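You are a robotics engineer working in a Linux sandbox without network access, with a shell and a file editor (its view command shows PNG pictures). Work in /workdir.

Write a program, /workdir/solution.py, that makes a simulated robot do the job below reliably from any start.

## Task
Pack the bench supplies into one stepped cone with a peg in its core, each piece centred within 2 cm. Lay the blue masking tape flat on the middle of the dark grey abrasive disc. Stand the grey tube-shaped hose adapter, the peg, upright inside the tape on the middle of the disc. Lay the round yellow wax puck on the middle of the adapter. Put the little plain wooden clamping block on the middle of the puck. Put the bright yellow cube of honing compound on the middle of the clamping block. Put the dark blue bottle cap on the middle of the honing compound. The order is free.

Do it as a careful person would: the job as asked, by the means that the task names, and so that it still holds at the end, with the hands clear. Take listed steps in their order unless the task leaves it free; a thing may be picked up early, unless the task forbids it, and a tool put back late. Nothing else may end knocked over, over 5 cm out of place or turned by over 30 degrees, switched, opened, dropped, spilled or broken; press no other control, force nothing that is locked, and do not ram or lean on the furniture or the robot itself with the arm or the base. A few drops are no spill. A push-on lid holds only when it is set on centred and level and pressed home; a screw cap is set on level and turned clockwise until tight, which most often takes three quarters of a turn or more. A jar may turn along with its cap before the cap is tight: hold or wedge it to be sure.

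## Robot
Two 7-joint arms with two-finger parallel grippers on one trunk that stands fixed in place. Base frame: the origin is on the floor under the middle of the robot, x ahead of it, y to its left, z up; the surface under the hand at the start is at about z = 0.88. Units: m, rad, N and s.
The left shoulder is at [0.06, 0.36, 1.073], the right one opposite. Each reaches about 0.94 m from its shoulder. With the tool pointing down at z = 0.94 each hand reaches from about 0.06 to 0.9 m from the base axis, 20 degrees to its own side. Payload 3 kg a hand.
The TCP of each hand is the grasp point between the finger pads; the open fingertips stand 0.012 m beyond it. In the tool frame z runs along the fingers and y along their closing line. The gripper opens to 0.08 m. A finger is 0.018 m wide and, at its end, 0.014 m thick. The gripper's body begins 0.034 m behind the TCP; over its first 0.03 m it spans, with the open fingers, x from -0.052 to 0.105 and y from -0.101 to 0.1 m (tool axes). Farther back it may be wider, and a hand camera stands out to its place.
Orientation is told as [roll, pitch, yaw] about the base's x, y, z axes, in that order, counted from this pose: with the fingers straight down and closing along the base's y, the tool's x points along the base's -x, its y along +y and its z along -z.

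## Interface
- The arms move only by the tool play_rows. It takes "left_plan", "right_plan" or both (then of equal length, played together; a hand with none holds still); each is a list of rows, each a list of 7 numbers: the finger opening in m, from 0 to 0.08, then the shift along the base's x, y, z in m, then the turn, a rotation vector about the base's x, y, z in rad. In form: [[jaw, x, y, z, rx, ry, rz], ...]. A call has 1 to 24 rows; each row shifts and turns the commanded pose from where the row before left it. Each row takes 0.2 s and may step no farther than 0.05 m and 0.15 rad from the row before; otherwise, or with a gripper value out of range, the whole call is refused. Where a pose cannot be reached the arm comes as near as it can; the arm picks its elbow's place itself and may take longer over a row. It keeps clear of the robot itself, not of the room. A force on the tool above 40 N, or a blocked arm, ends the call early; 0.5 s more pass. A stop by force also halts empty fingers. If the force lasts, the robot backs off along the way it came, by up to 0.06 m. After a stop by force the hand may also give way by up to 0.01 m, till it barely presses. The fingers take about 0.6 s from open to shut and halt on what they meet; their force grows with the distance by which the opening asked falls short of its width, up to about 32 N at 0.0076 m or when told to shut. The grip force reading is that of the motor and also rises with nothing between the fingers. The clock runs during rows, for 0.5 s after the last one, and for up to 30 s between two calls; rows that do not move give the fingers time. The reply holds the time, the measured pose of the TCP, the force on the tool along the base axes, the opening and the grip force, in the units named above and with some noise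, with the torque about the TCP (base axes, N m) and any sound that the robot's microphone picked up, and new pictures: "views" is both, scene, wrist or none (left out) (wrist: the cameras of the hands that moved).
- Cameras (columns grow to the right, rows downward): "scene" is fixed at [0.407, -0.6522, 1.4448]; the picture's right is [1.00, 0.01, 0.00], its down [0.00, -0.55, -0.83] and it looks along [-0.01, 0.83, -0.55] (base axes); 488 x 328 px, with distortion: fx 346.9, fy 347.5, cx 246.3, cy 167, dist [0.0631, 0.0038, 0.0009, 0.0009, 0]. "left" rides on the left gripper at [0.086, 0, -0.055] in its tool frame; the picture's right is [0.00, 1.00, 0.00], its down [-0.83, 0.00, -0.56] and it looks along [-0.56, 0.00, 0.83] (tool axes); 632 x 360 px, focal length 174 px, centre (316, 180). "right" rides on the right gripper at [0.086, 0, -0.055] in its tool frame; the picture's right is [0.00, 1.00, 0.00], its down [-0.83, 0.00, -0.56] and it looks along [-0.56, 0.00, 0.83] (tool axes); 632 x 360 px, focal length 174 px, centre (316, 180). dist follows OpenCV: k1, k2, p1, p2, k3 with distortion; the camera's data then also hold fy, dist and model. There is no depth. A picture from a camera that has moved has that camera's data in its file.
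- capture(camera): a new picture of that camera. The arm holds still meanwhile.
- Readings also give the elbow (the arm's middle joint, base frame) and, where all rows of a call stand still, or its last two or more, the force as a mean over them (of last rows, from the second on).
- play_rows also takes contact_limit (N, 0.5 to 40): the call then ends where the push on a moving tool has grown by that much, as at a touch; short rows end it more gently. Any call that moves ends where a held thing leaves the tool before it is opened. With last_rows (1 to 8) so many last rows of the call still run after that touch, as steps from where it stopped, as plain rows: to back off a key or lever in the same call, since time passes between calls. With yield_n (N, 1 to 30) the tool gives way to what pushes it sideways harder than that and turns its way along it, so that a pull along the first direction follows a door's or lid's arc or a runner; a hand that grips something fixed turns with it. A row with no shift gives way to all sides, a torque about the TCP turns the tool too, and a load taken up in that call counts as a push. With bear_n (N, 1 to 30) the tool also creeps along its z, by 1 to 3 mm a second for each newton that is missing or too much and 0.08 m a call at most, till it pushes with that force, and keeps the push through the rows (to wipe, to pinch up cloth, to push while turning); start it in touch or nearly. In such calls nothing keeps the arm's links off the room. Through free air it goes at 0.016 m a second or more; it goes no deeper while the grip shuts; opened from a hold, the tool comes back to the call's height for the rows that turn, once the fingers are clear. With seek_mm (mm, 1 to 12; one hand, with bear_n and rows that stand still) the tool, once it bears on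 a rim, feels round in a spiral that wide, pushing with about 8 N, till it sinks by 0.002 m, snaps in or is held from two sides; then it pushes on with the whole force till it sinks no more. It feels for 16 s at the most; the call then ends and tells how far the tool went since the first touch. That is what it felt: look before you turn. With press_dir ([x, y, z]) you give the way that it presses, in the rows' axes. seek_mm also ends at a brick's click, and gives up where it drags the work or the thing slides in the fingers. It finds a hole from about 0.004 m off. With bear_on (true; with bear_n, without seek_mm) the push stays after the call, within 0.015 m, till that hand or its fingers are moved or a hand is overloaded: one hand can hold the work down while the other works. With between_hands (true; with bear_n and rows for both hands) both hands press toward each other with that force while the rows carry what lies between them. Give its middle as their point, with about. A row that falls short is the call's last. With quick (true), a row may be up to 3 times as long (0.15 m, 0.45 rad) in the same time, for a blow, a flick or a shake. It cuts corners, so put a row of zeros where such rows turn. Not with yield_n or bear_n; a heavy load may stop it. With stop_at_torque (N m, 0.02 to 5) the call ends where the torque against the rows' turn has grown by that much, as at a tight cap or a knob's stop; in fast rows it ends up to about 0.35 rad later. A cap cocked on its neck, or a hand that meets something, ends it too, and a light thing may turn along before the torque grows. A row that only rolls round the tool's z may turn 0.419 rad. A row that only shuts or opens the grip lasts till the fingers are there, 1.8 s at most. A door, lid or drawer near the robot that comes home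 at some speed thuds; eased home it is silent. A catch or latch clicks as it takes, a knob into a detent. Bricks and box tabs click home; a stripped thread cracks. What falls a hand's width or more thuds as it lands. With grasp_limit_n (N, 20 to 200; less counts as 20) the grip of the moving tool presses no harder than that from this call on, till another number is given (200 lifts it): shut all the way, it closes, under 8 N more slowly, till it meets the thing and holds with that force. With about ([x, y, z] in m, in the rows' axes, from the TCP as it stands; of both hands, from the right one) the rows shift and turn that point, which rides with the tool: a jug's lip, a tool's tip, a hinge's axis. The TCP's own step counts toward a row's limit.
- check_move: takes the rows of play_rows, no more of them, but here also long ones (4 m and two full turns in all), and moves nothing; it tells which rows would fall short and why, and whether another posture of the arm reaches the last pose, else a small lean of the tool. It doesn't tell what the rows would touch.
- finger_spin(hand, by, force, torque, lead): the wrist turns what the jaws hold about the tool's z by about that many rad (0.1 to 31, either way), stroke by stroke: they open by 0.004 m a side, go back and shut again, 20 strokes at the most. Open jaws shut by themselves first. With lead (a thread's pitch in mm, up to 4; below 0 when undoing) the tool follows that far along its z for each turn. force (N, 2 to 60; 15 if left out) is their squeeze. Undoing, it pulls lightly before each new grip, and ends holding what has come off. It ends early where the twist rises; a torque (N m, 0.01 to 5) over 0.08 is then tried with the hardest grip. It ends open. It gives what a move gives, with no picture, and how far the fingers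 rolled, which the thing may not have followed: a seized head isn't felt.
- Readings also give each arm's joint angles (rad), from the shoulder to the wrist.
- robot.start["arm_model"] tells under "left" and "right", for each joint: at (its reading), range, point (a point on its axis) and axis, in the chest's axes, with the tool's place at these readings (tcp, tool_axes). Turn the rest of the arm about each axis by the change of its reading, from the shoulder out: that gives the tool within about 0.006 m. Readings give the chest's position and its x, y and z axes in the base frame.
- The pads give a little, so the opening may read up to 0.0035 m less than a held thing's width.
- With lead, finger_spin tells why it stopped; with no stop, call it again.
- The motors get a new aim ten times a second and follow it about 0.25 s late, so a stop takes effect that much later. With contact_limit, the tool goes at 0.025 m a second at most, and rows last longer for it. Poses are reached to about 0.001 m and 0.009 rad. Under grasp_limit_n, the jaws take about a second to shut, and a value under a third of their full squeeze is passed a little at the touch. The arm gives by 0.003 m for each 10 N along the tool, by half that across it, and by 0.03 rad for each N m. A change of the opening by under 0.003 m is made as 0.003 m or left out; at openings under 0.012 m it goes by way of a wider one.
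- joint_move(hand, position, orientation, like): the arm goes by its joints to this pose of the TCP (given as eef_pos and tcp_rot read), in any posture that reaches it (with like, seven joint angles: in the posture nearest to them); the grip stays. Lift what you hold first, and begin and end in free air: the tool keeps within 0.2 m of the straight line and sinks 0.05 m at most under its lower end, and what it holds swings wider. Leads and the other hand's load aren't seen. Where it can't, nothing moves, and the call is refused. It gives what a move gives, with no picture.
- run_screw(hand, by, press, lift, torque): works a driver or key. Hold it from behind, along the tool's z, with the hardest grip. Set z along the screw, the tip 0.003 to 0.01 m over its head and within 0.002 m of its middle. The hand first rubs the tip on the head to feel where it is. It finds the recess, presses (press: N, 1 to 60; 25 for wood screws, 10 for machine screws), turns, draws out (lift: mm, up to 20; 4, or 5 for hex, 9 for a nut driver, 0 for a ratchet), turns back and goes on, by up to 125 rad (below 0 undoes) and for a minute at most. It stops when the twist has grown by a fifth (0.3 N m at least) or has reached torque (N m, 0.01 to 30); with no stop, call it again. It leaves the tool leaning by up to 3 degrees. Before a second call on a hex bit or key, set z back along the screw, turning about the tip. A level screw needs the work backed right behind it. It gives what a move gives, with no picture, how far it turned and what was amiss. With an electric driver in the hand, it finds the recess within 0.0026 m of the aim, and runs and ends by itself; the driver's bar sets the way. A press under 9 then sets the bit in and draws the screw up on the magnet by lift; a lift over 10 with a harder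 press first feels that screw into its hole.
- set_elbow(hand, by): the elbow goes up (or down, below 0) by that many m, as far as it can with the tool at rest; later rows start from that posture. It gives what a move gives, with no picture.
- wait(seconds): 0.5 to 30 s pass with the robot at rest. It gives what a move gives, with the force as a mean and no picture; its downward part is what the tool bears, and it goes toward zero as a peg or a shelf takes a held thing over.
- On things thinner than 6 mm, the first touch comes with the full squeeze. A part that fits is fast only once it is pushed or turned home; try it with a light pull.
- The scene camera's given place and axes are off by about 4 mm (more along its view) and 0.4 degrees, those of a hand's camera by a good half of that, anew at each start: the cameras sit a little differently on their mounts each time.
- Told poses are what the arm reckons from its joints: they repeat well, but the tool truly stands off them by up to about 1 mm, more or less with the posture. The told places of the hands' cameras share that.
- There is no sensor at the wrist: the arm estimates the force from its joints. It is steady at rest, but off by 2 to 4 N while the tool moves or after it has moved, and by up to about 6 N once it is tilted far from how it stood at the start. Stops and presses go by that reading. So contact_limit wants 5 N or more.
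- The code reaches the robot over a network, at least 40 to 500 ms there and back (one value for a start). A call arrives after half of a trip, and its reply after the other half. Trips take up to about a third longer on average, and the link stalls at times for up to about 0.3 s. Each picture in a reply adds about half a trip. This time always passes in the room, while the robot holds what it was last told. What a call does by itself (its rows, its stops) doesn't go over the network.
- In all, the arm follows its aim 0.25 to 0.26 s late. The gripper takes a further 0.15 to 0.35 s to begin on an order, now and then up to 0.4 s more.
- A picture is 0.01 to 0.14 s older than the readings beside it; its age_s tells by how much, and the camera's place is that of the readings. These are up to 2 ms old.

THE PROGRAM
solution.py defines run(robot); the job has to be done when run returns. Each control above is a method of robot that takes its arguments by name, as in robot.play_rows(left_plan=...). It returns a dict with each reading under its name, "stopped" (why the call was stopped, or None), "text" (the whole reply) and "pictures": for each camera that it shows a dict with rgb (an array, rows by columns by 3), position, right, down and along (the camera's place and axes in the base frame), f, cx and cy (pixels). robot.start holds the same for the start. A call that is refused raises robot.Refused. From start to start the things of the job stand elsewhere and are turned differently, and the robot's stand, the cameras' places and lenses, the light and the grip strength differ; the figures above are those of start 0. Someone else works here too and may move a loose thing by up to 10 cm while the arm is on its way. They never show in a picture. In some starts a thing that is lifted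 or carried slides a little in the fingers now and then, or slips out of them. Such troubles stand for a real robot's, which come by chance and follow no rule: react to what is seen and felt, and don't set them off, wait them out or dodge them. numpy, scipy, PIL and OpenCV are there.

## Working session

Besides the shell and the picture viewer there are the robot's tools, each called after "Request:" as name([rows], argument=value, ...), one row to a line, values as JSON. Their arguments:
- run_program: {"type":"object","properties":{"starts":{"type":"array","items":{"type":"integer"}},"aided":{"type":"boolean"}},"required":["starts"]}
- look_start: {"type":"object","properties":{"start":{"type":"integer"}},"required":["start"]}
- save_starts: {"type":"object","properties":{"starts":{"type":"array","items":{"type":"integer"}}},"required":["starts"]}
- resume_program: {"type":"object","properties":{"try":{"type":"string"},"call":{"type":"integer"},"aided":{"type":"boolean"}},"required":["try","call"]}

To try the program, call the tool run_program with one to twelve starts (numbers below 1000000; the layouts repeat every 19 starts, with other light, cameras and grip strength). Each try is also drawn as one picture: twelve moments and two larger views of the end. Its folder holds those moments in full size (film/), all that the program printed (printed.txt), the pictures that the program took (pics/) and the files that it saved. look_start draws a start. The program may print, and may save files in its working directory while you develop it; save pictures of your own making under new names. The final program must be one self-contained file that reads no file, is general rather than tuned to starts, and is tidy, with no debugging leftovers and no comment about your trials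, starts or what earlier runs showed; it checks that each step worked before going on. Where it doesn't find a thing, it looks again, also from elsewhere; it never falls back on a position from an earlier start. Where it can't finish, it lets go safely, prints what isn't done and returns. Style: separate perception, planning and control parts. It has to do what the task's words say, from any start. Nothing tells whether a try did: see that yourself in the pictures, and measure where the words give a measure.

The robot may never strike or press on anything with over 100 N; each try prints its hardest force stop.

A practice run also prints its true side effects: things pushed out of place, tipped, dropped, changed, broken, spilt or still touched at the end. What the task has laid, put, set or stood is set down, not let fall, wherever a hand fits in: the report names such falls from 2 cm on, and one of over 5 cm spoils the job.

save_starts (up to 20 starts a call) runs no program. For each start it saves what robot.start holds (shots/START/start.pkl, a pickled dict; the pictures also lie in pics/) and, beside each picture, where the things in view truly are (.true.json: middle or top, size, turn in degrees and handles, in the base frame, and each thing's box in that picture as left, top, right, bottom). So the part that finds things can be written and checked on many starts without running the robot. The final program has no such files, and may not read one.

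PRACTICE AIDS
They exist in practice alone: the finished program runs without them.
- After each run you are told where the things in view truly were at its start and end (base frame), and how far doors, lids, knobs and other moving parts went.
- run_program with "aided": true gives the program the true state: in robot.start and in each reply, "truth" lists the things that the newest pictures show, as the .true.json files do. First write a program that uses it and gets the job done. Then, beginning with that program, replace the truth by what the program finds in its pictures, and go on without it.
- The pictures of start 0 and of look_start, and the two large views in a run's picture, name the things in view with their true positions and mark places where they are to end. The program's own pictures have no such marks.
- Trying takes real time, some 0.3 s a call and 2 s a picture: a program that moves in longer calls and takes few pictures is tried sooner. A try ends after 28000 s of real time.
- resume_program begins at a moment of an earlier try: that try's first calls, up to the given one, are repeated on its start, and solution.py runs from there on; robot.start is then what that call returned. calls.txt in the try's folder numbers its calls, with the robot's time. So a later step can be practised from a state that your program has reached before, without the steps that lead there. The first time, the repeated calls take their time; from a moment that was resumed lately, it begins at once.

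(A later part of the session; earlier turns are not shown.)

View /workdir/dev/m0.png

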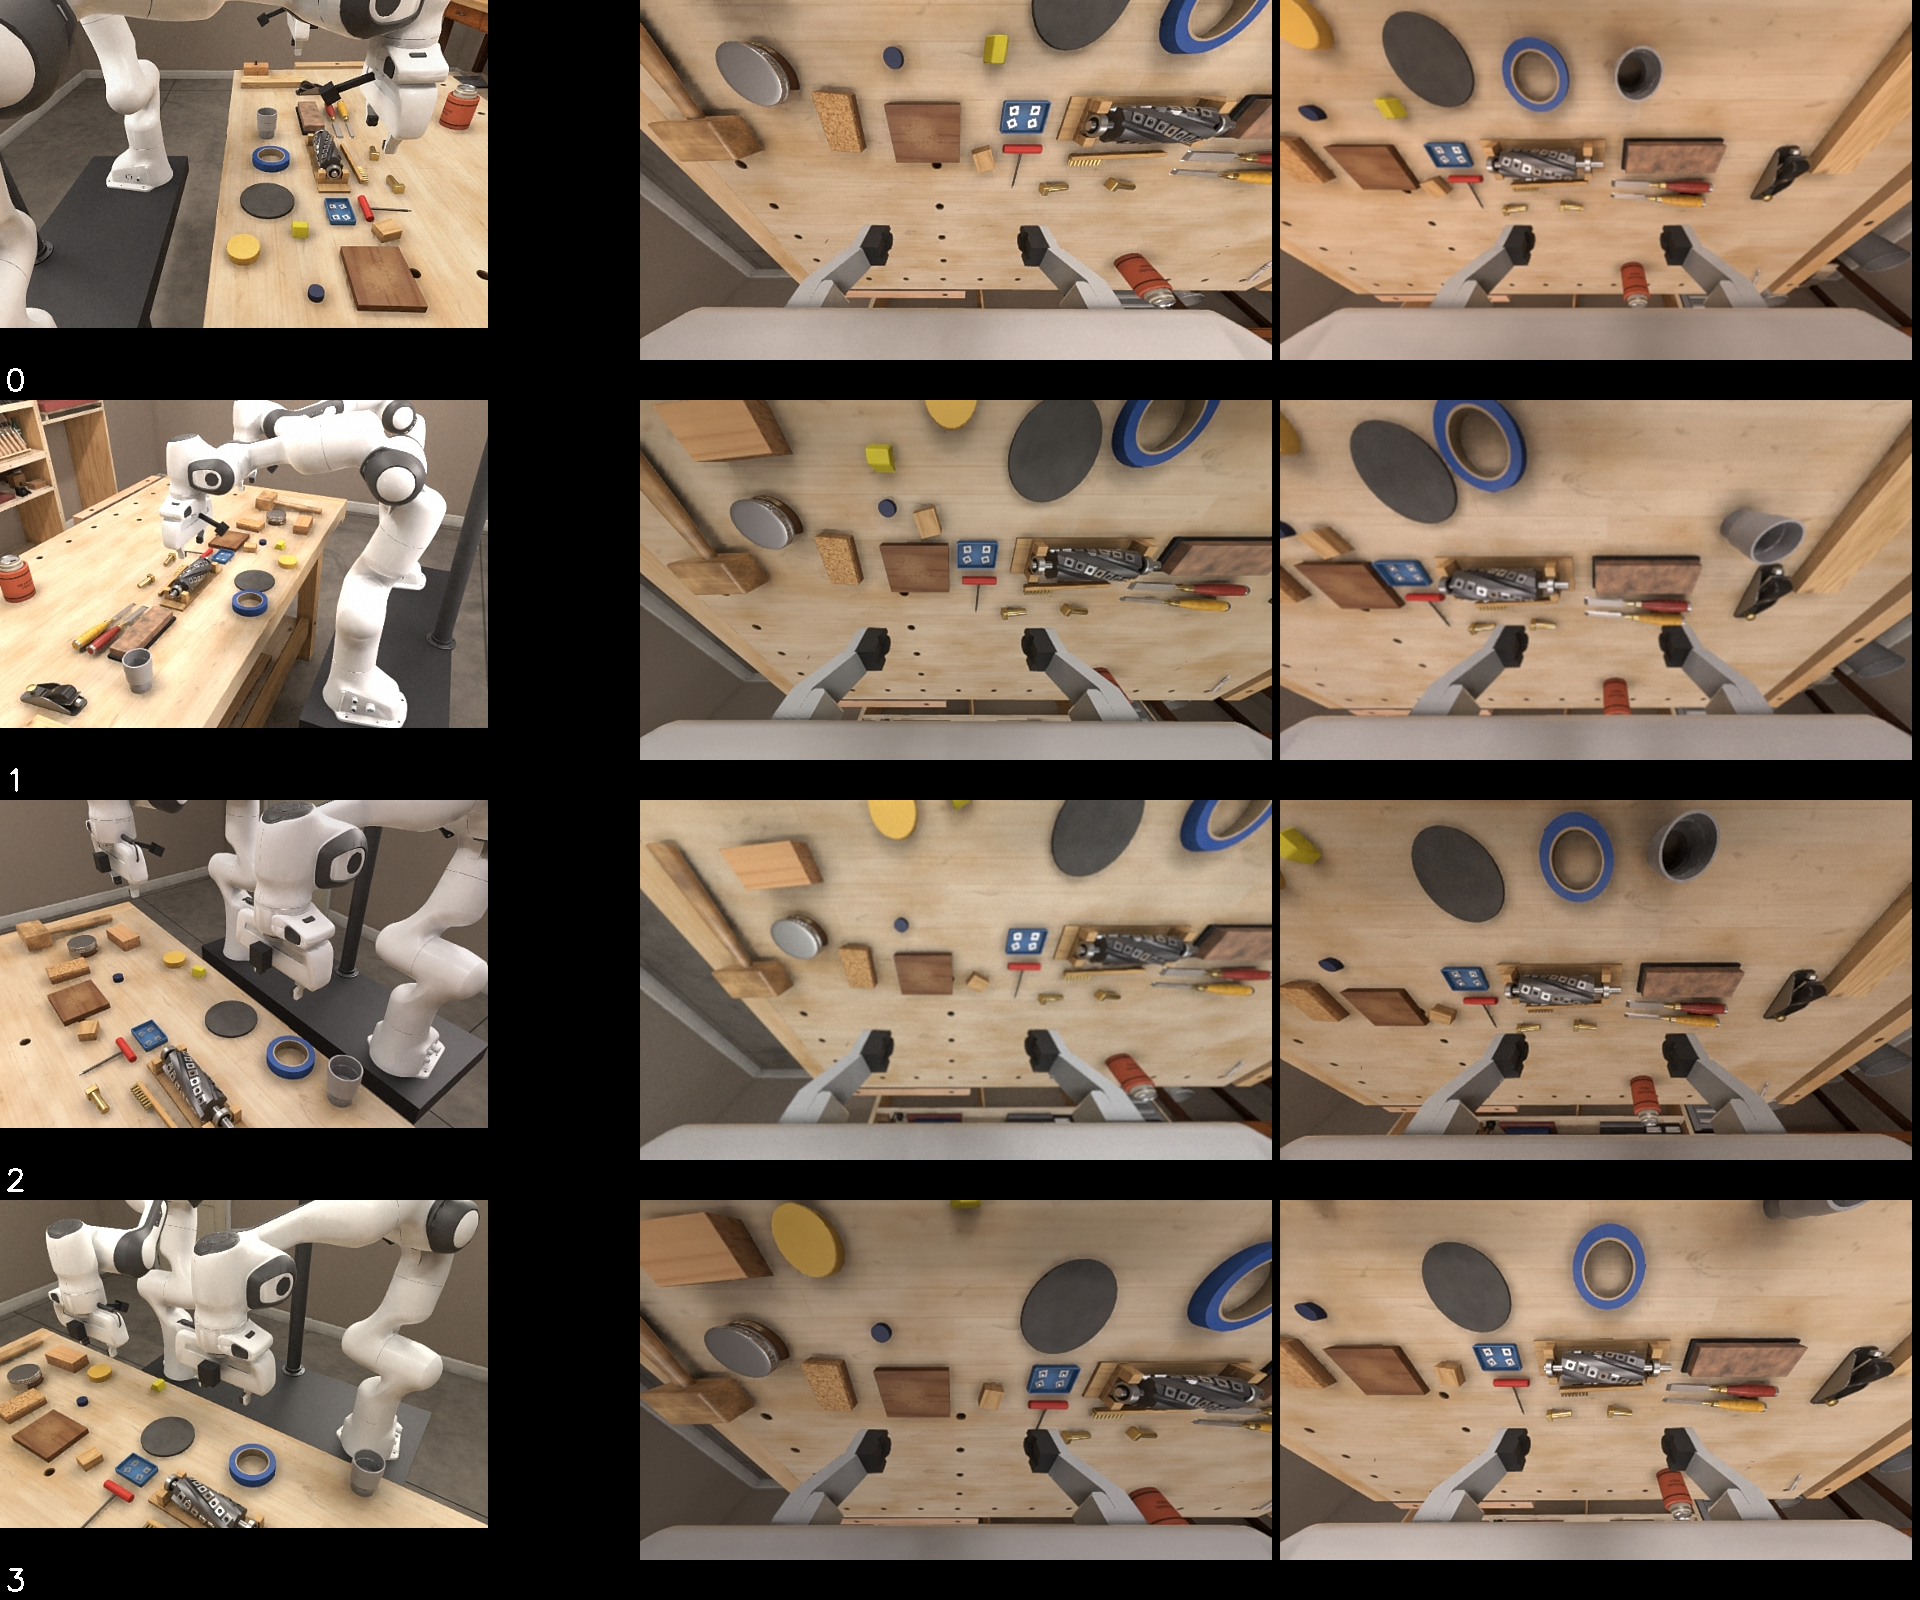

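View /workdir/dev/m1.png

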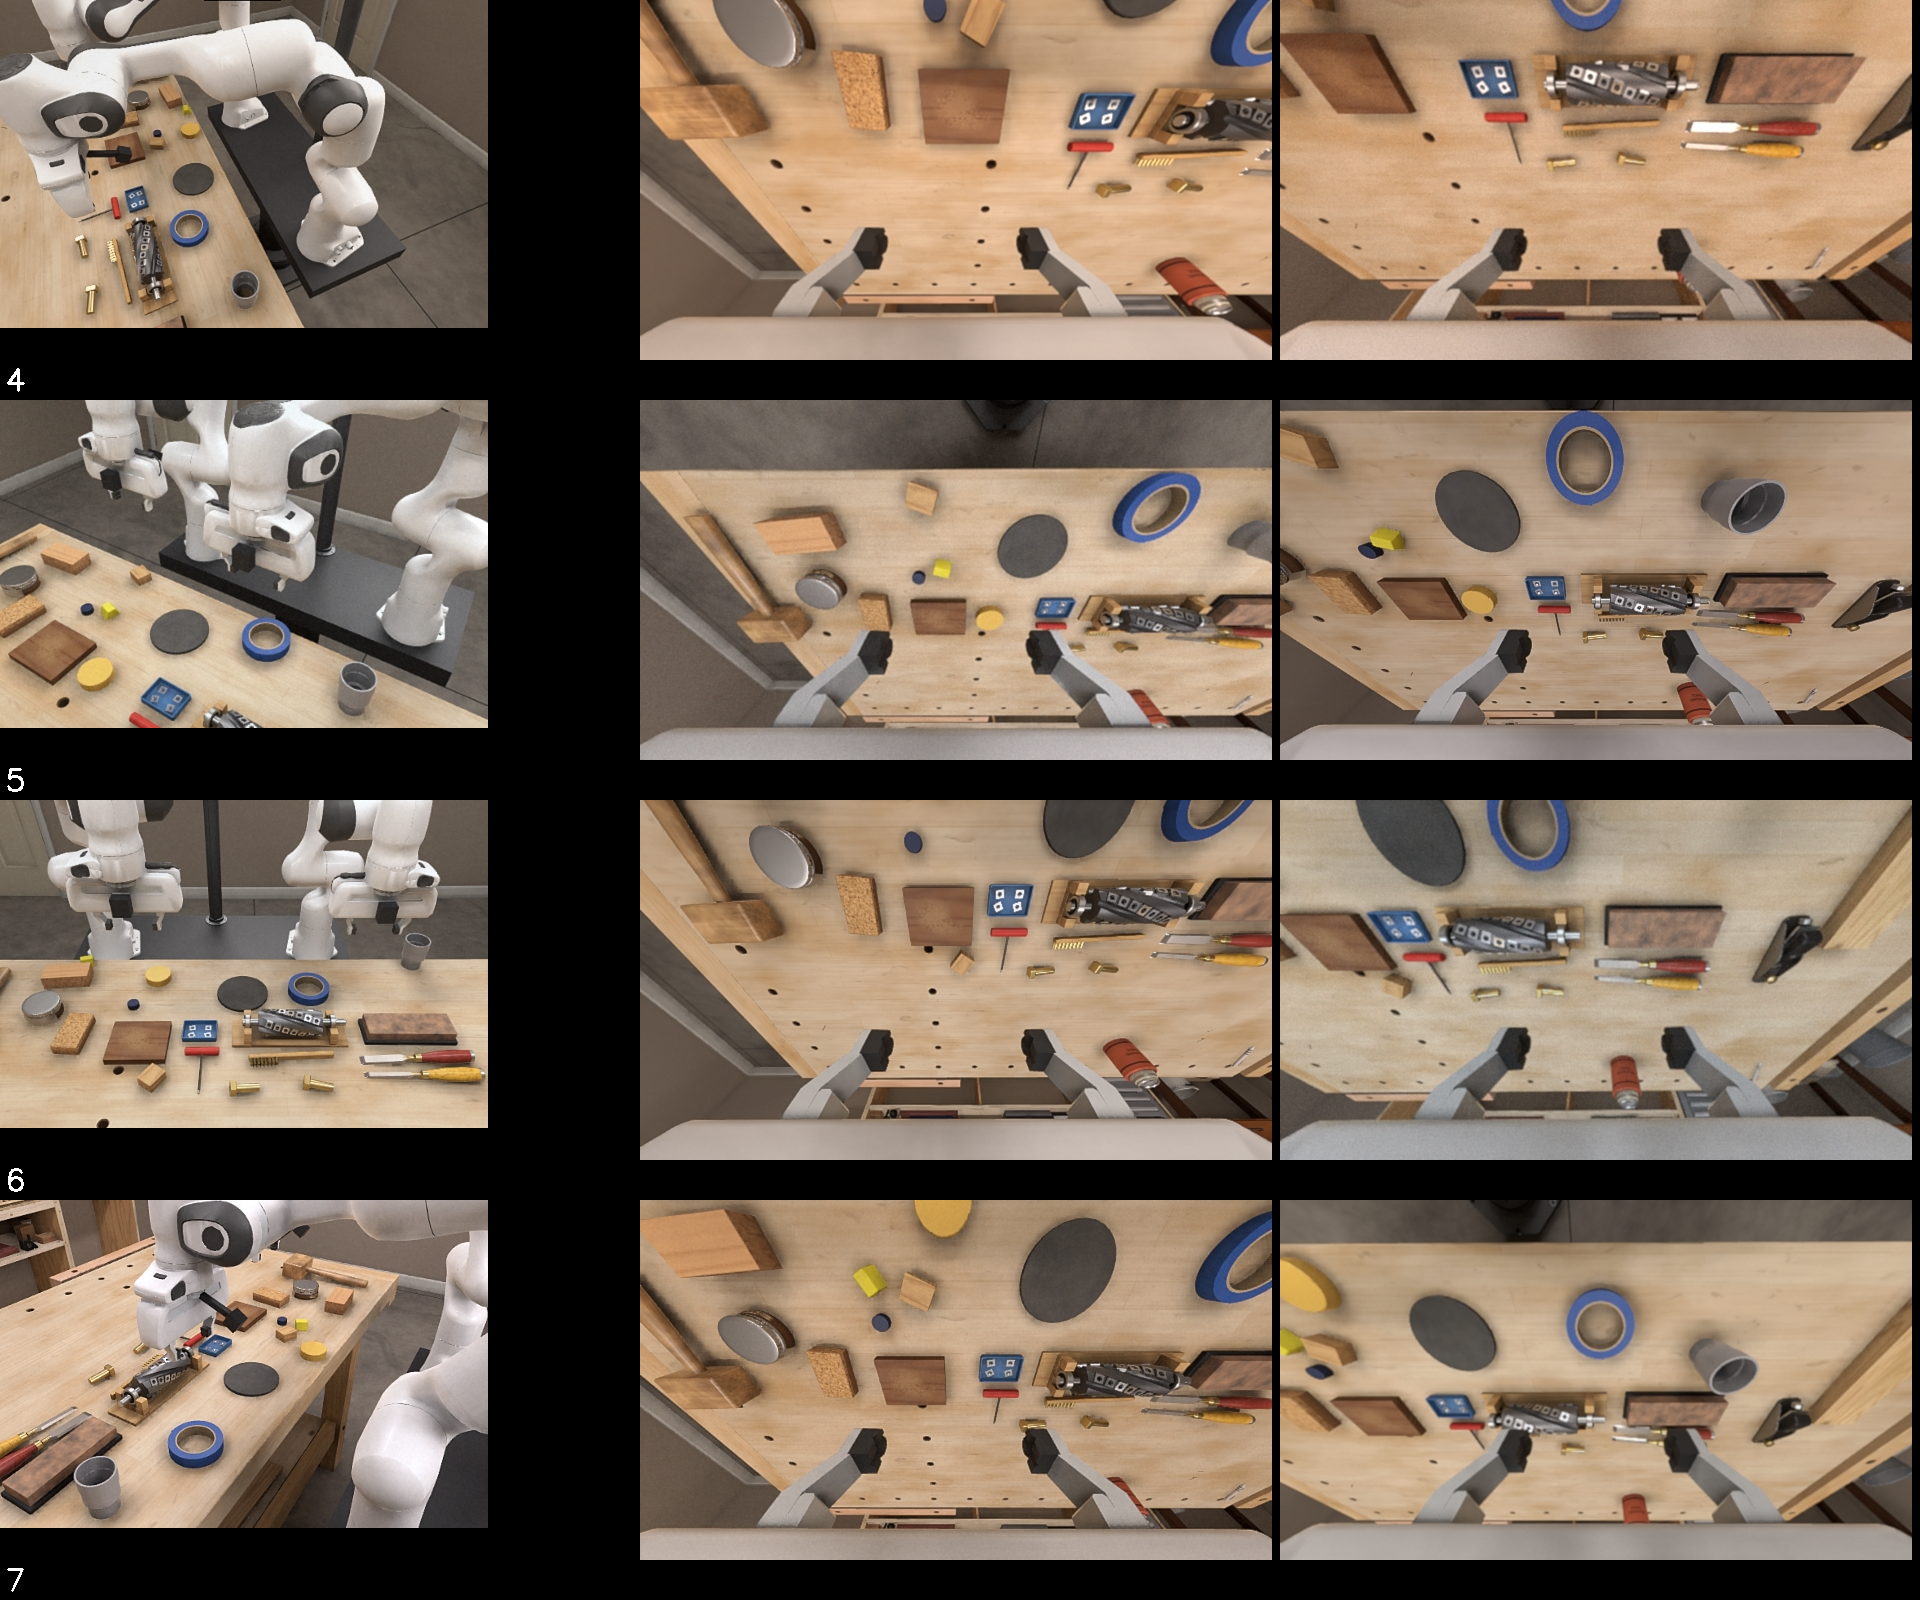

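View /workdir/dev/m4.png

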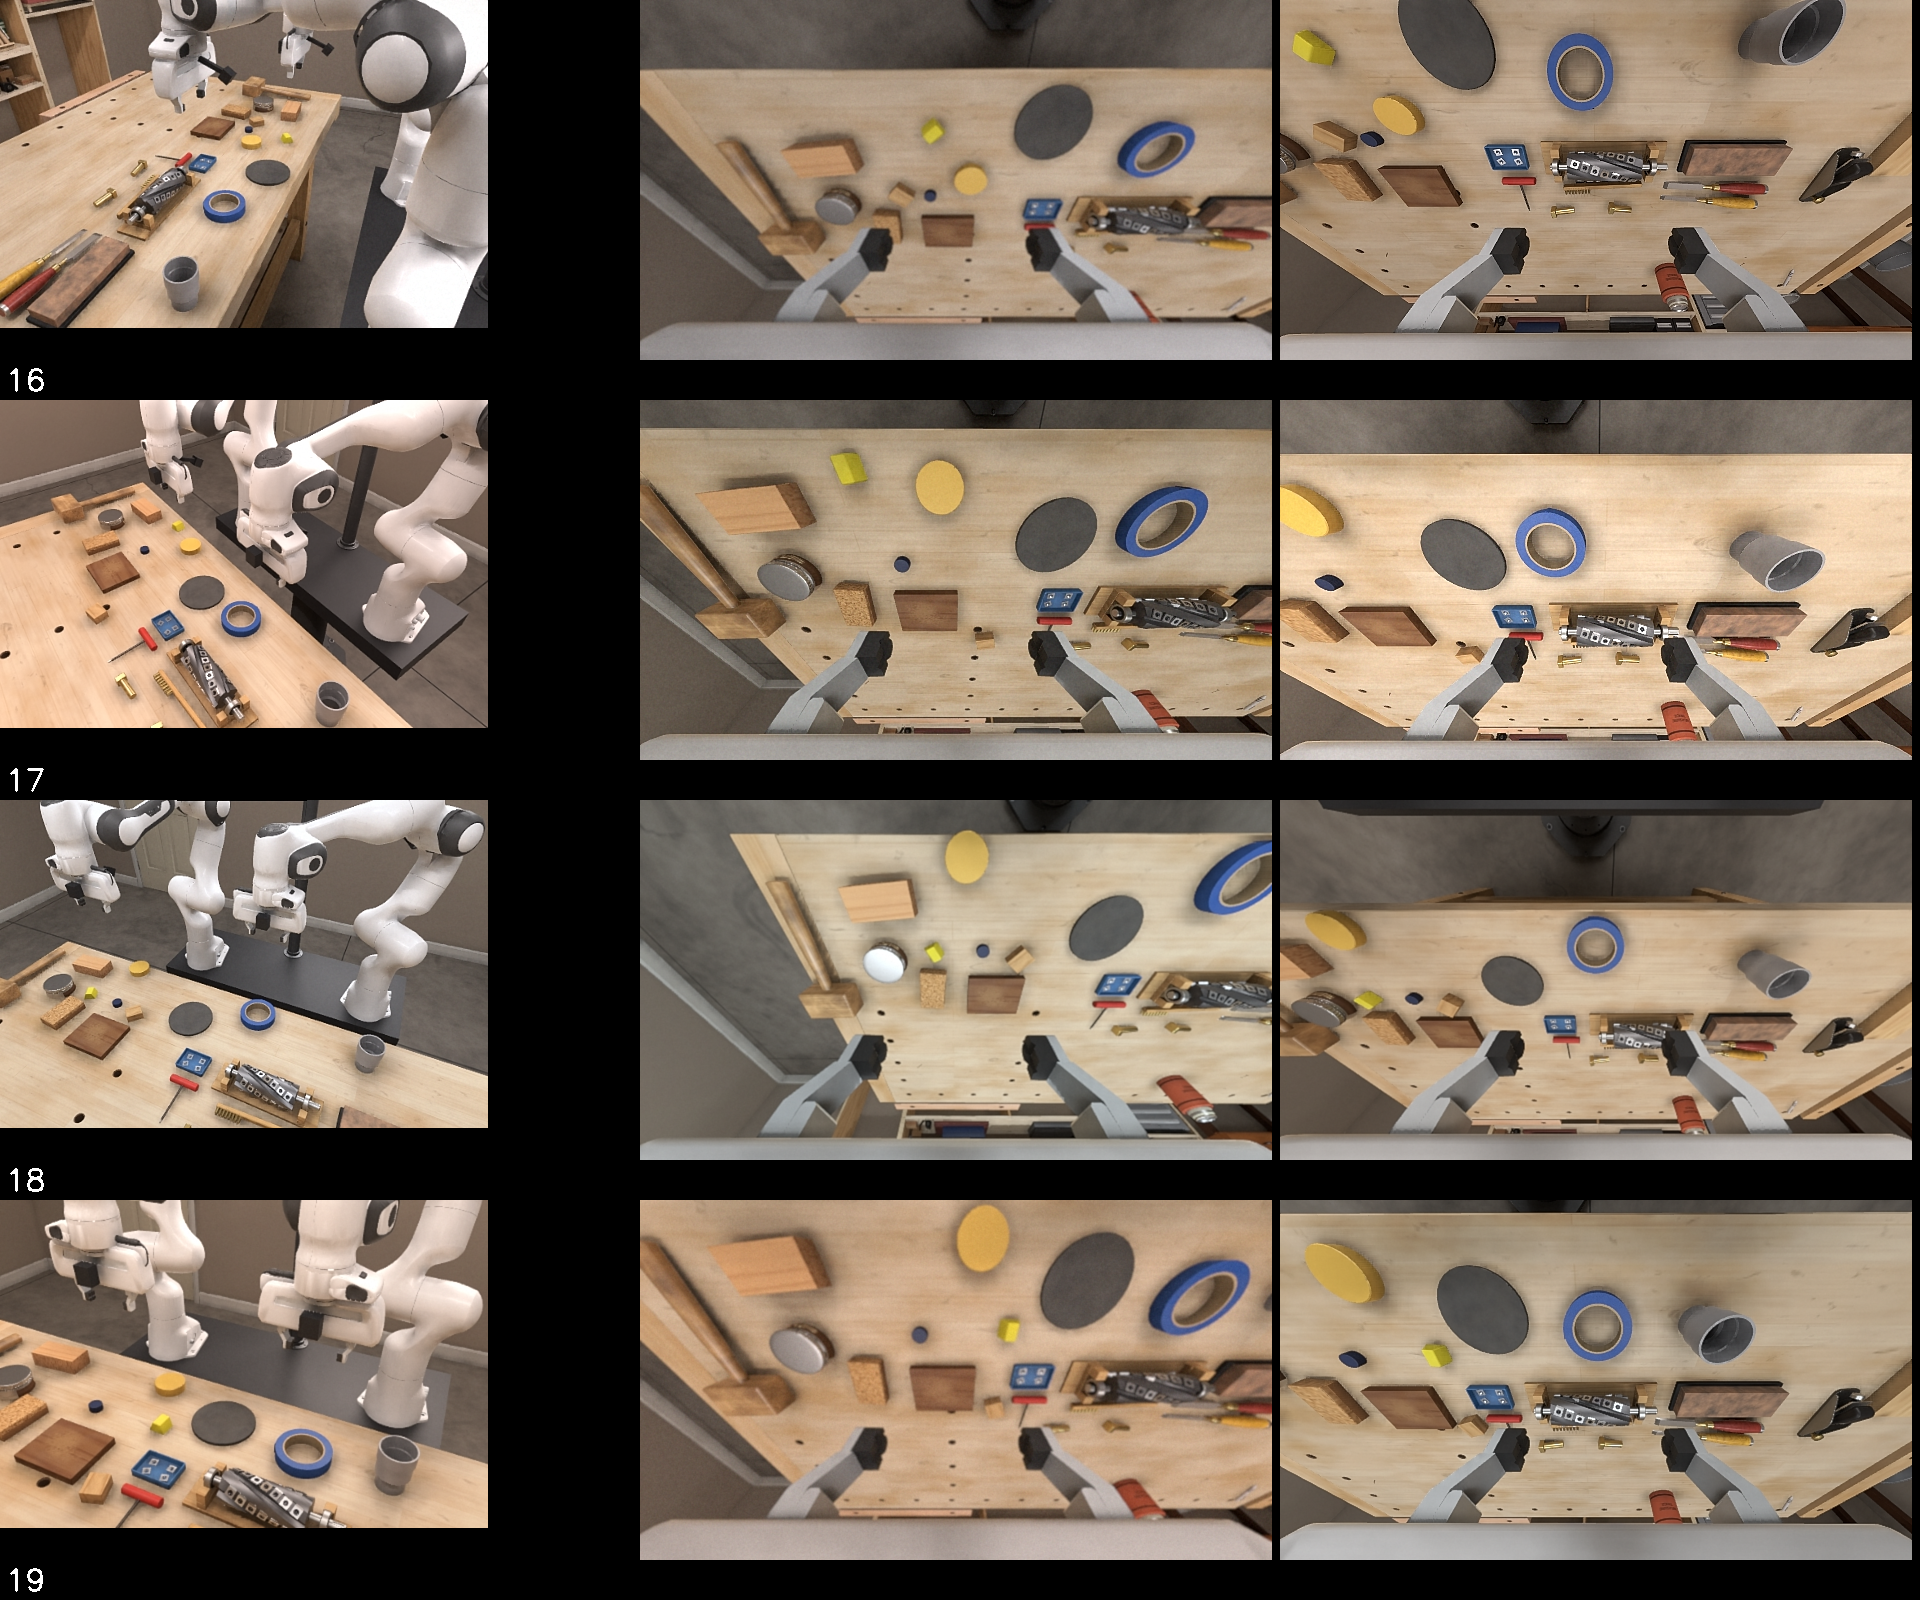

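```bash
cd /workdir; cat > /tmp/t.py <<'E'
import json,pickle,numpy as np
from scipy.spatial.transform import Rotation as Ro
o={}
for s in range(20):
    for c in ['scene','left','right']:
        for t in json.load(open(f'shots/{s}/pics/000_{c}.true.json'))['things']:
            o[t['name']]=t
    d=pickle.load(open(f'shots/{s}/start.pkl','rb'))
    out=[]
    for h in ['left','right']:
        R=Ro.from_euler('xyz',d[h+'_tcp_rot']).as_matrix()@np.diag([-1,1,-1.])
        p=d['pictures'][h]
        out.append((np.round(R.T@(p['position']-d[h+'_eef_pos']),4),np.round(R.T@p['along'],3),p['rgb'].shape,p['f'],p['cx'],p['cy'],'dist' in p))
    print(s,*out[0],*out[1])
for k,t in o.items(): print(k,t['size'],t['foot_top_z'])
E
python3 /tmp/t.py
python3 - <<'E'
import cv2,numpy as np
def crop(s,c,x,y,w=60,k=5):
    i=cv2.imread(f'/workdir/shots/{s}/pics/000_{c}.png'); i=cv2.copyMakeBorder(i,w,w,w,w,0)
    return cv2.resize(i[y:y+2*w,x:x+2*w],None,fx=3,fy=3,interpolation=cv2.INTER_CUBIC)
a=np.hstack([crop(17,'left',497,160),crop(5,'left',463,105),crop(19,'scene',395,265),crop(19,'left',318,125)])
b=np.hstack([crop(7,'right',255,90),crop(19,'scene',125,265),crop(4,'right',320,40),crop(19,'right',345,200)])
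cv2.imwrite('/workdir/dev/z.png',np.vstack([a,b]))
E
```

```text
0 [ 0.0855  0.0005 -0.0541] [-0.561 -0.     0.828] (360, 632, 3) 174.2 316.0 180.0 False [ 0.0856  0.0004 -0.0551] [-0.561 -0.002  0.827] (360, 632, 3) 174.2 316.0 180.0 False
1 [ 0.0858 -0.0006 -0.0541] [-0.563  0.     0.826] (360, 632, 3) 174.2 316.0 180.0 False [ 0.086  -0.0005 -0.0552] [-0.562  0.     0.827] (360, 632, 3) 174.2 316.0 180.0 False
2 [ 0.0856  0.0004 -0.0543] [-0.562  0.     0.827] (360, 632, 3) 174.2 316.0 180.0 False [ 0.0855  0.0003 -0.0549] [-0.562 -0.     0.827] (360, 632, 3) 174.2 316.0 180.0 False
3 [ 0.0857  0.0006 -0.0539] [-0.562 -0.     0.827] (360, 632, 3) 174.2 316.0 180.0 False [ 0.0854  0.0007 -0.0551] [-0.562 -0.001  0.827] (360, 632, 3) 174.2 316.0 180.0 False
4 [ 0.0853 -0.     -0.0543] [-0.563 -0.001  0.827] (360, 632, 3) 174.2 316.0 180.0 False [ 0.0858 -0.0004 -0.0549] [-0.564  0.     0.826] (360, 632, 3) 174.2 316.0 180.0 False
5 [ 0.0854  0.0005 -0.054 ] [-0.563 -0.001  0.826] (360, 632, 3) 174.2 316.0 180.0 False [ 0.0851  0.0002 -0.0551] [-0.562 -0.001  0.827] (360, 632, 3) 174.2 316.0 180.0 False
6 [ 0.0862 -0.0002 -0.0539] [-0.563 -0.001  0.826] (360, 632, 3) 174.2 316.0 180.0 False [ 0.086  -0.0002 -0.0551] [-0.563  0.     0.827] (360, 632, 3) 174.2 316.0 180.0 False
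7 [ 0.0858  0.0006 -0.0541] [-0.562  0.     0.827] (360, 632, 3) 174.2 316.0 180.0 False [ 0.086   0.0008 -0.0551] [-0.562 -0.     0.827] (360, 632, 3) 174.2 316.0 180.0 False
8 [ 0.0854 -0.0001 -0.0543] [-0.562  0.     0.827] (360, 632, 3) 174.2 316.0 180.0 False [ 0.0852 -0.0005 -0.0549] [-0.562  0.002  0.827] (360, 632, 3) 174.2 316.0 180.0 False
9 [ 0.086  -0.0007 -0.0541] [-0.562 -0.001  0.828] (360, 632, 3) 174.2 316.0 180.0 False [ 0.0861 -0.0005 -0.0552] [-0.561 -0.001  0.828] (360, 632, 3) 174.2 316.0 180.0 False
10 [ 0.0853 -0.0004 -0.0539] [-0.561  0.001  0.828] (360, 632, 3) 174.2 316.0 180.0 False [ 0.0853 -0.0005 -0.0549] [-0.562  0.001  0.827] (360, 632, 3) 174.2 316.0 180.0 False
11 [ 0.0858 -0.0006 -0.054 ] [-0.562 -0.001  0.827] (360, 632, 3) 174.2 316.0 180.0 False [ 0.086  -0.0008 -0.0552] [-0.562 -0.     0.827] (360, 632, 3) 174.2 316.0 180.0 False
12 [ 0.0859  0.0005 -0.0539] [-0.562  0.001  0.827] (360, 632, 3) 174.2 316.0 180.0 False [ 0.0859  0.0005 -0.0552] [-0.562 -0.     0.827] (360, 632, 3) 174.2 316.0 180.0 False
13 [ 0.0858 -0.0007 -0.0544] [-0.562  0.001  0.827] (360, 632, 3) 174.2 316.0 180.0 False [ 0.0858 -0.0004 -0.0555] [-0.563  0.002  0.827] (360, 632, 3) 174.2 316.0 180.0 False
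14 [ 0.0851  0.0002 -0.0539] [-0.563 -0.001  0.826] (360, 632, 3) 174.2 316.0 180.0 False [ 0.0853 -0.0004 -0.0549] [-0.562 -0.     0.827] (360, 632, 3) 174.2 316.0 180.0 False
15 [ 0.0854  0.0003 -0.0542] [-0.561  0.002  0.828] (360, 632, 3) 174.2 316.0 180.0 False [ 0.0851  0.0003 -0.0548] [-0.561  0.001  0.828] (360, 632, 3) 174.2 316.0 180.0 False
16 [ 0.0856 -0.0005 -0.0543] [-0.562 -0.001  0.827] (360, 632, 3) 174.2 316.0 180.0 False [ 0.0859 -0.0008 -0.0548] [-0.562  0.     0.827] (360, 632, 3) 174.2 316.0 180.0 False
17 [ 0.0863  0.0004 -0.0543] [-0.561  0.002  0.828] (360, 632, 3) 174.2 316.0 180.0 False [ 0.0863  0.0006 -0.055 ] [-0.562  0.003  0.827] (360, 632, 3) 174.2 316.0 180.0 False
18 [ 0.0853 -0.0004 -0.0542] [-0.562  0.     0.827] (360, 632, 3) 174.2 316.0 180.0 False [ 0.0851 -0.0005 -0.0551] [-0.561  0.     0.828] (360, 632, 3) 174.2 316.0 180.0 False
19 [ 0.0853  0.0004 -0.0542] [-0.562 -0.     0.827] (360, 632, 3) 174.2 316.0 180.0 False [ 0.0853  0.0004 -0.055 ] [-0.562 -0.     0.827] (360, 632, 3) 174.2 316.0 180.0 False
masking tape [0.112, 0.112, 0.025] [0.88, 0.905]
abrasive disc [0.137, 0.137, 0.009] [0.88, 0.889]
hose adapter [0.068, 0.066, 0.09] [0.88, 0.97]
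beeswax puck [0.072, 0.072, 0.022] [0.88, 0.902]
clamping block [0.048, 0.04, 0.026] [0.88, 0.906]
honing compound [0.036, 0.04, 0.026] [0.88, 0.906]
lid [0.03, 0.03, 0.016] [0.88, 0.896]
worn carbide insert [0.015, 0.015, 0.002] [0.952, 0.955]
walnut panel [0.14, 0.12, 0.018] [0.88, 0.898]
carbide insert [0.015, 0.015, 0.002] [0.884, 0.886]
helical cutterhead [0.25, 0.066, 0.065] [0.891, 0.956]
insert tray [0.085, 0.06, 0.016] [0.88, 0.896]
star wrench [0.08, 0.12, 0.02] [0.878, 0.9]
waterstone [0.22, 0.08, 0.036] [0.88, 0.916]
cutterhead cradle [0.28, 0.084, 0.046] [0.88, 0.926]
brass brush [0.2, 0.018, 0.026] [0.88, 0.898]
insert screw [0.01, 0.01, 0.008] [0.948, 0.955]
sanding block [0.11, 0.062, 0.03] [0.88, 0.91]
bench dog [0.025, 0.025, 0.064] [0.877, 0.906]
bench chisel [0.031, 0.25, 0.031] [0.867, 0.915]
wax tin lid [0.088, 0.087, 0.01] [0.911, 0.921]
beech blank [0.12, 0.06, 0.04] [0.88, 0.92]
wax tin [0.089, 0.089, 0.038] [0.88, 0.918]
```

View /workdir/dev/z.png

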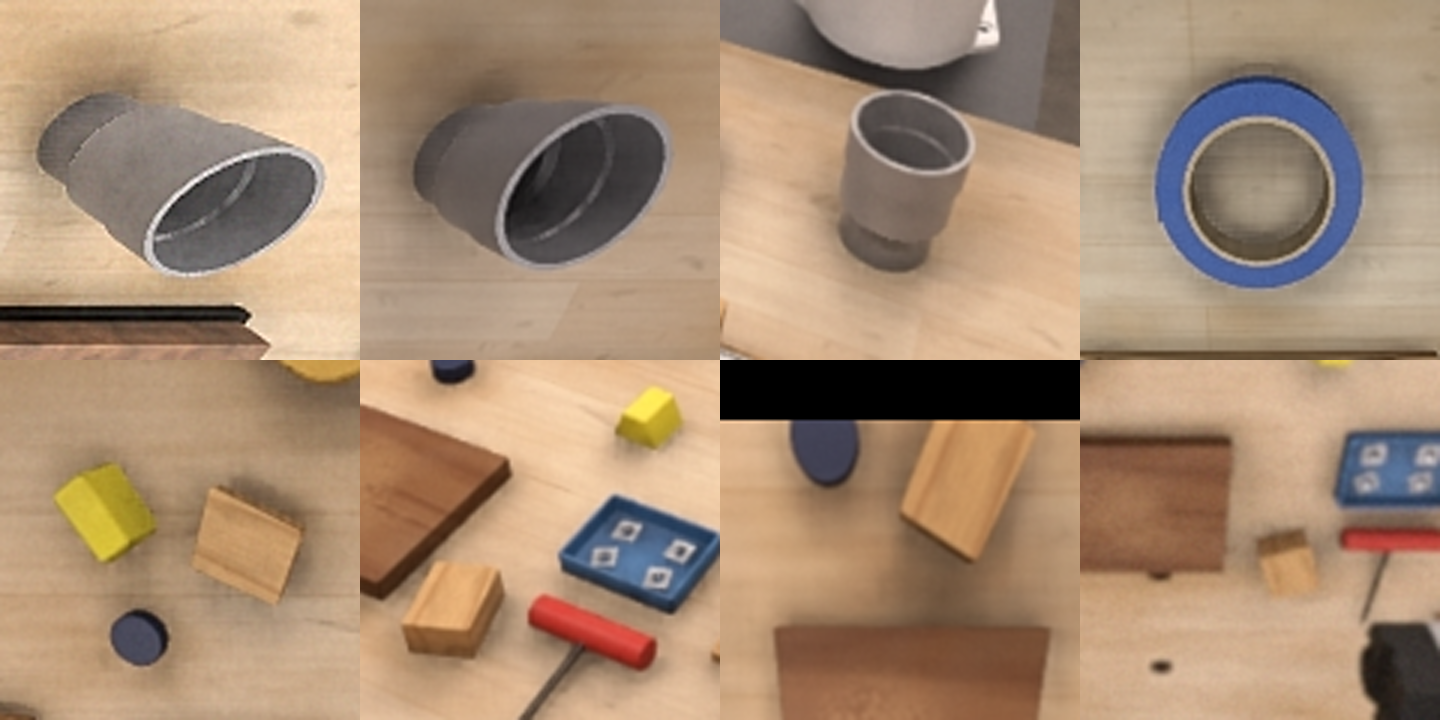

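```bash
cd /workdir; cat > dev/ctl.py <<'E'
import pickle, math
import numpy as np
from scipy.spatial.transform import Rotation as Ro
R0=np.diag([-1.,1,-1])
def rot(yaw=0,pitch=0,roll=0): return Ro.from_euler('xyz',[roll,pitch,yaw]).as_matrix()@R0
class B:
    def __init__(s,robot):
        s.r=robot; s.last=dict(robot.start); s.jaw={'left':.08,'right':.08}; s.log=[]; s.truth={}
        s.note(robot.start,'start')
    def note(s,rep,tag):
        s.last.update(rep)
        for t in rep.get('truth') or []:
            if isinstance(t,dict): s.truth[t['name']]=t
        if rep.get('pictures'): s.log.append((tag,dict(s.last)))
        if rep.get('stopped'): print('STOP',tag,rep['stopped'])
        return rep
    def save(s): pickle.dump(s.log,open('log.pkl','wb'))
    def pose(s,h): return np.array(s.last[h+'_eef_pos']),Ro.from_euler('xyz',s.last[h+'_tcp_rot']).as_matrix()@R0
    def rows(s,h,p,R,step=.04,jaw=None):
        p0,Ra=s.pose(h); d=np.array(p)-p0; w=Ro.from_matrix(R@Ra.T).as_rotvec() if R is not None else np.zeros(3)
        n=max(1,math.ceil(np.linalg.norm(d)/step),math.ceil(np.linalg.norm(w)/.14))
        if jaw is not None: s.jaw[h]=jaw
        return [[s.jaw[h],*(d/n),*(w/n)]]*n
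    def go(s,h,p,R=None,step=.04,jaw=None,tag='',**k):
        rows=[[float(v) for v in r] for r in s.rows(h,p,R,step,jaw)]
        while rows:
            rep=s.note(s.r.play_rows(**{h+'_plan':rows[:24]},**k),tag); rows=rows[24:]
            if rep['stopped']: break
        print(tag,h,'t',rep['time'],'want',np.round(p,4),'at',rep[h+'_eef_pos'],rep[h+'_tcp_rot'],'F',rep[h+'_contact_force'],'open',rep[h+'_opening'],rep[h+'_finger_force'])
        return rep
    def grip(s,h,jaw,n=1,**k):
        s.jaw[h]=jaw
        rep=s.note(s.r.play_rows(**{h+'_plan':[[jaw,0,0,0,0,0,0]]*n},**k),'grip')
        print('grip',h,'t',rep['time'],'F',rep[h+'_contact_force'],'T',rep[h+'_ft_torque'],'open',rep[h+'_opening'],rep[h+'_finger_force'])
        return rep
    def cap(s,c,tag): return s.note(s.r.capture(camera=c),tag)
E
cat dev/ctl.py > solution.py; cat >> solution.py <<'E'
def run(robot):
    b=B(robot)
    print(type(robot.start['truth']), str(robot.start['truth'])[:300])
    try:
        T=lambda n:np.array(b.truth[n]['centre'])
        b.go('left',[.45,.45,1.2],rot(0,.5),tag='survey'); r=b.cap('left','survey'); print(r['text'], r.keys())
        b.go('right',[.45,-.25,1.2],rot(0,.5),tag='survey'); b.cap('right','survey')
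        b.go('right',[.45,-.25,1.2],rot(0,-.5),tag='survey'); b.cap('right','survey')
        for n in ['honing compound','clamping block','lid','beeswax puck']:
            c=T(n); y=math.radians(b.truth[n]['yaw']); y=(y+math.pi/4)%(math.pi/2)-math.pi/4
            b.go('right',[c[0],c[1],1.02],rot(y),tag=n)
            for dy in (0,math.pi/2):
                b.go('right',[c[0],c[1],1.0],rot(y+dy),tag=n)
                b.go('right',[c[0],c[1],.935],rot(y+dy),tag=n); b.cap('right',n)
                b.go('right',[c[0],c[1],1.02],tag=n)
        b.go('right',[.45,-.35,1.2],rot(0))
        c=T('hose adapter')
        b.go('left',[c[0],c[1],1.05],rot(0)); b.cap('left','adapter')
        b.go('left',[c[0]-.06,c[1],1.0],rot(0)); b.cap('left','adapter')
        b.go('left',[c[0],c[1],1.05],rot(0))
        c=T('masking tape')
        b.go('left',[c[0],c[1],1.05],rot(0));b.go('left',[c[0],c[1],.97],rot(0)); b.cap('left','tape')
        r=robot.check_move(right_plan=[[.08,.4,.25,-.3,0,0,0]]); print(r)
    finally: b.save()
E
```

```text
(no output)
```

Request:
run_program(starts=[0], aided=true)

```text
start 0: the program ran to its end; ended at 63 s after 52 calls; force stops 0; side effects: none; picture: runs/002_start0/film.png
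truly, at the start (base frame, m): masking tape middle [0.469, 0.234, 0.892], turned 14.0 degrees; abrasive disc middle [0.45, 0.047, 0.884], turned -90.0 degrees; hose adapter middle [0.462, 0.4, 0.925], turned -14.0 degrees; beeswax puck middle [0.392, -0.128, 0.891], turned -52.0 degrees; clamping block middle [0.712, -0.071, 0.893], turned 19.0 degrees; honing compound middle [0.52, -0.067, 0.893], turned -3.0 degrees; lid middle [0.53, -0.233, 0.888], turned -90.0 degrees; worn carbide insert middle [0.629, 0.22, 0.954], turned -108.0 degrees; walnut panel middle [0.659, -0.193, 0.889], turned -90.0 degrees; carbide insert middle [0.612, -0.02, 0.885], turned -81.0 degrees; carbide insert middle [0.636, -0.02, 0.885], turned -63.0 degrees; helical cutterhead middle [0.629, 0.23, 0.923], turned -90.0 degrees; insert tray middle [0.624, 0.0, 0.888], turned -90.0 degrees; carbide insert middle [0.612, 0.02, 0.885], turned -90.0 degrees; carbide insert middle [0.636, 0.02, 0.885], turned -72.0 degrees; star wrench middle [0.74, 0.01, 0.889], turned -90.0 degrees
truly, at the end (base frame, m): masking tape middle [0.469, 0.234, 0.892], turned 14.0 degrees; abrasive disc middle [0.45, 0.047, 0.884], turned -90.0 degrees; hose adapter middle [0.462, 0.4, 0.925], turned -14.0 degrees; beeswax puck middle [0.392, -0.128, 0.891], turned -52.0 degrees; clamping block middle [0.712, -0.071, 0.893], turned 19.0 degrees; honing compound middle [0.52, -0.067, 0.893], turned -3.0 degrees; lid middle [0.53, -0.233, 0.888], turned -90.0 degrees; worn carbide insert middle [0.629, 0.22, 0.954], turned -108.0 degrees; helical cutterhead middle [0.629, 0.23, 0.923], turned -90.0 degrees; cutterhead cradle middle [0.629, 0.22, 0.903], turned -90.0 degrees; brass brush middle [0.711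, 0.219, 0.889], turned -87.0 degrees; carbide insert middle [0.612, 0.02, 0.885], turned -90.0 degrees; carbide insert middle [0.636, 0.02, 0.885], turned -72.0 degrees; insert tray middle [0.624, 0.0, 0.888], turned -90.0 degrees; carbide insert middle [0.612, -0.02, 0.885], turned -81.0 degrees; beech blank middle [0.424, -0.433, 0.9], turned -85.0 degrees
stretched; short by 0.031 m and 0.0 rad; no clear posture reaches the last pose from here; it does with the tool turned by [0.367, -0.367, 0.0] rad about the base axes)', 'truth': [{'name': 'masking tape', 'centre': [0.469, 0.234, 0.892], 'size': [0.112, 0.112, 0.025], 'yaw': 14.0, 'tilt': 0, 'foot_top_z': [0.88, 0.905]}, {'name': 'abrasive disc', 'centre': [0.45, 0.047, 0.884], 'size': [0.137, 0.137, 0.009], 'yaw': -90.0, 'tilt': 0, 'foot_top_z': [0.88, 0.889]}, {'name': 'hose adapter', 'centre': [0.462, 0.4, 0.925], 'size': [0.068, 0.066, 0.09], 'yaw': -14.0, 'tilt': 0, 'foot_top_z': [0.88, 0.97]}, {'name': 'beeswax puck', 'centre': [0.392, -0.128, 0.891], 'size': [0.072, 0.072, 0.022], 'yaw': -52.0, 'tilt': 0, 'foot_top_z': [0.88, 0.902]}, {'name': 'clamping block', 'centre': [0.712, -0.071, 0.893], 'size': [0.048, 0.04, 0.026], 'yaw': 19.0, 'tilt': 0, 'foot_top_z': [0.88, 0.906]}, {'name': 'honing compound', 'centre': [0.52, -0.067, 0.893], 'size': [0.036, 0.04, 0.026], 'yaw': -3.0, 'tilt': 0, 'foot_top_z': [0.88, 0.906]}, {'name': 'lid', 'centre': [0.53, -0.233, 0.888], 'size': [0.03, 0.03, 0.016], 'yaw': -90.0, 'tilt': 0, 'foot_top_z': [0.88, 0.896]}, {'name': 'helical cutterhead', 'centre': [0.629, 0.23, 0.923], 'size': [0.25, 0.066, 0.065], 'yaw': -90.0, 'tilt': 0, 'foot_top_z': [0.891, 0.956]}, {'name': 'cutterhead cradle', 'centre': [0.629, 0.22, 0.903], 'size': [0.28, 0.084, 0.046], 'yaw': -90.0, 'tilt':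 0, 'foot_top_z': [0.88, 0.926]}, {'name': 'brass brush', 'centre': [0.711, 0.219, 0.889], 'size': [0.2, 0.018, 0.026], 'yaw': -87.0, 'tilt': 90, 'foot_top_z': [0.88, 0.898]}, {'name': 'carbide insert', 'centre': [0.612, 0.02, 0.885], 'size': [0.015, 0.015, 0.002], 'yaw': -90.0, 'tilt': 0, 'foot_top_z': [0.884, 0.886]}, {'name': 'carbide insert', 'centre': [0.636, 0.02, 0.885], 'size': [0.015, 0.015, 0.002], 'yaw': -72.0, 'tilt': 0, 'foot_top_z': [0.884, 0.886]}, {'name': 'insert tray', 'centre': [0.624, 0.0, 0.888], 'size': [0.085, 0.06, 0.016], 'yaw': -90.0, 'tilt': 0, 'foot_top_z': [0.88, 0.896]}, {'name': 'carbide insert', 'centre': [0.612, -0.02, 0.885], 'size': [0.015, 0.015, 0.002], 'yaw': -81.0, 'tilt': 0, 'foot_top_z': [0.884, 0.886]}, {'name': 'carbide insert', 'centre': [0.636, -0.02, 0.885], 'size': [0.015, 0.015, 0.002], 'yaw': -63.0, 'tilt': 0, 'foot_top_z': [0.884, 0.886]}, {'name': 'bench dog', 'centre': [0.784, 0.269, 0.891], 'size': [0.025, 0.025, 0.064], 'yaw': -10.0, 'tilt': 86, 'foot_top_z': [0.877, 0.906]}], 'pictures': {}}
```

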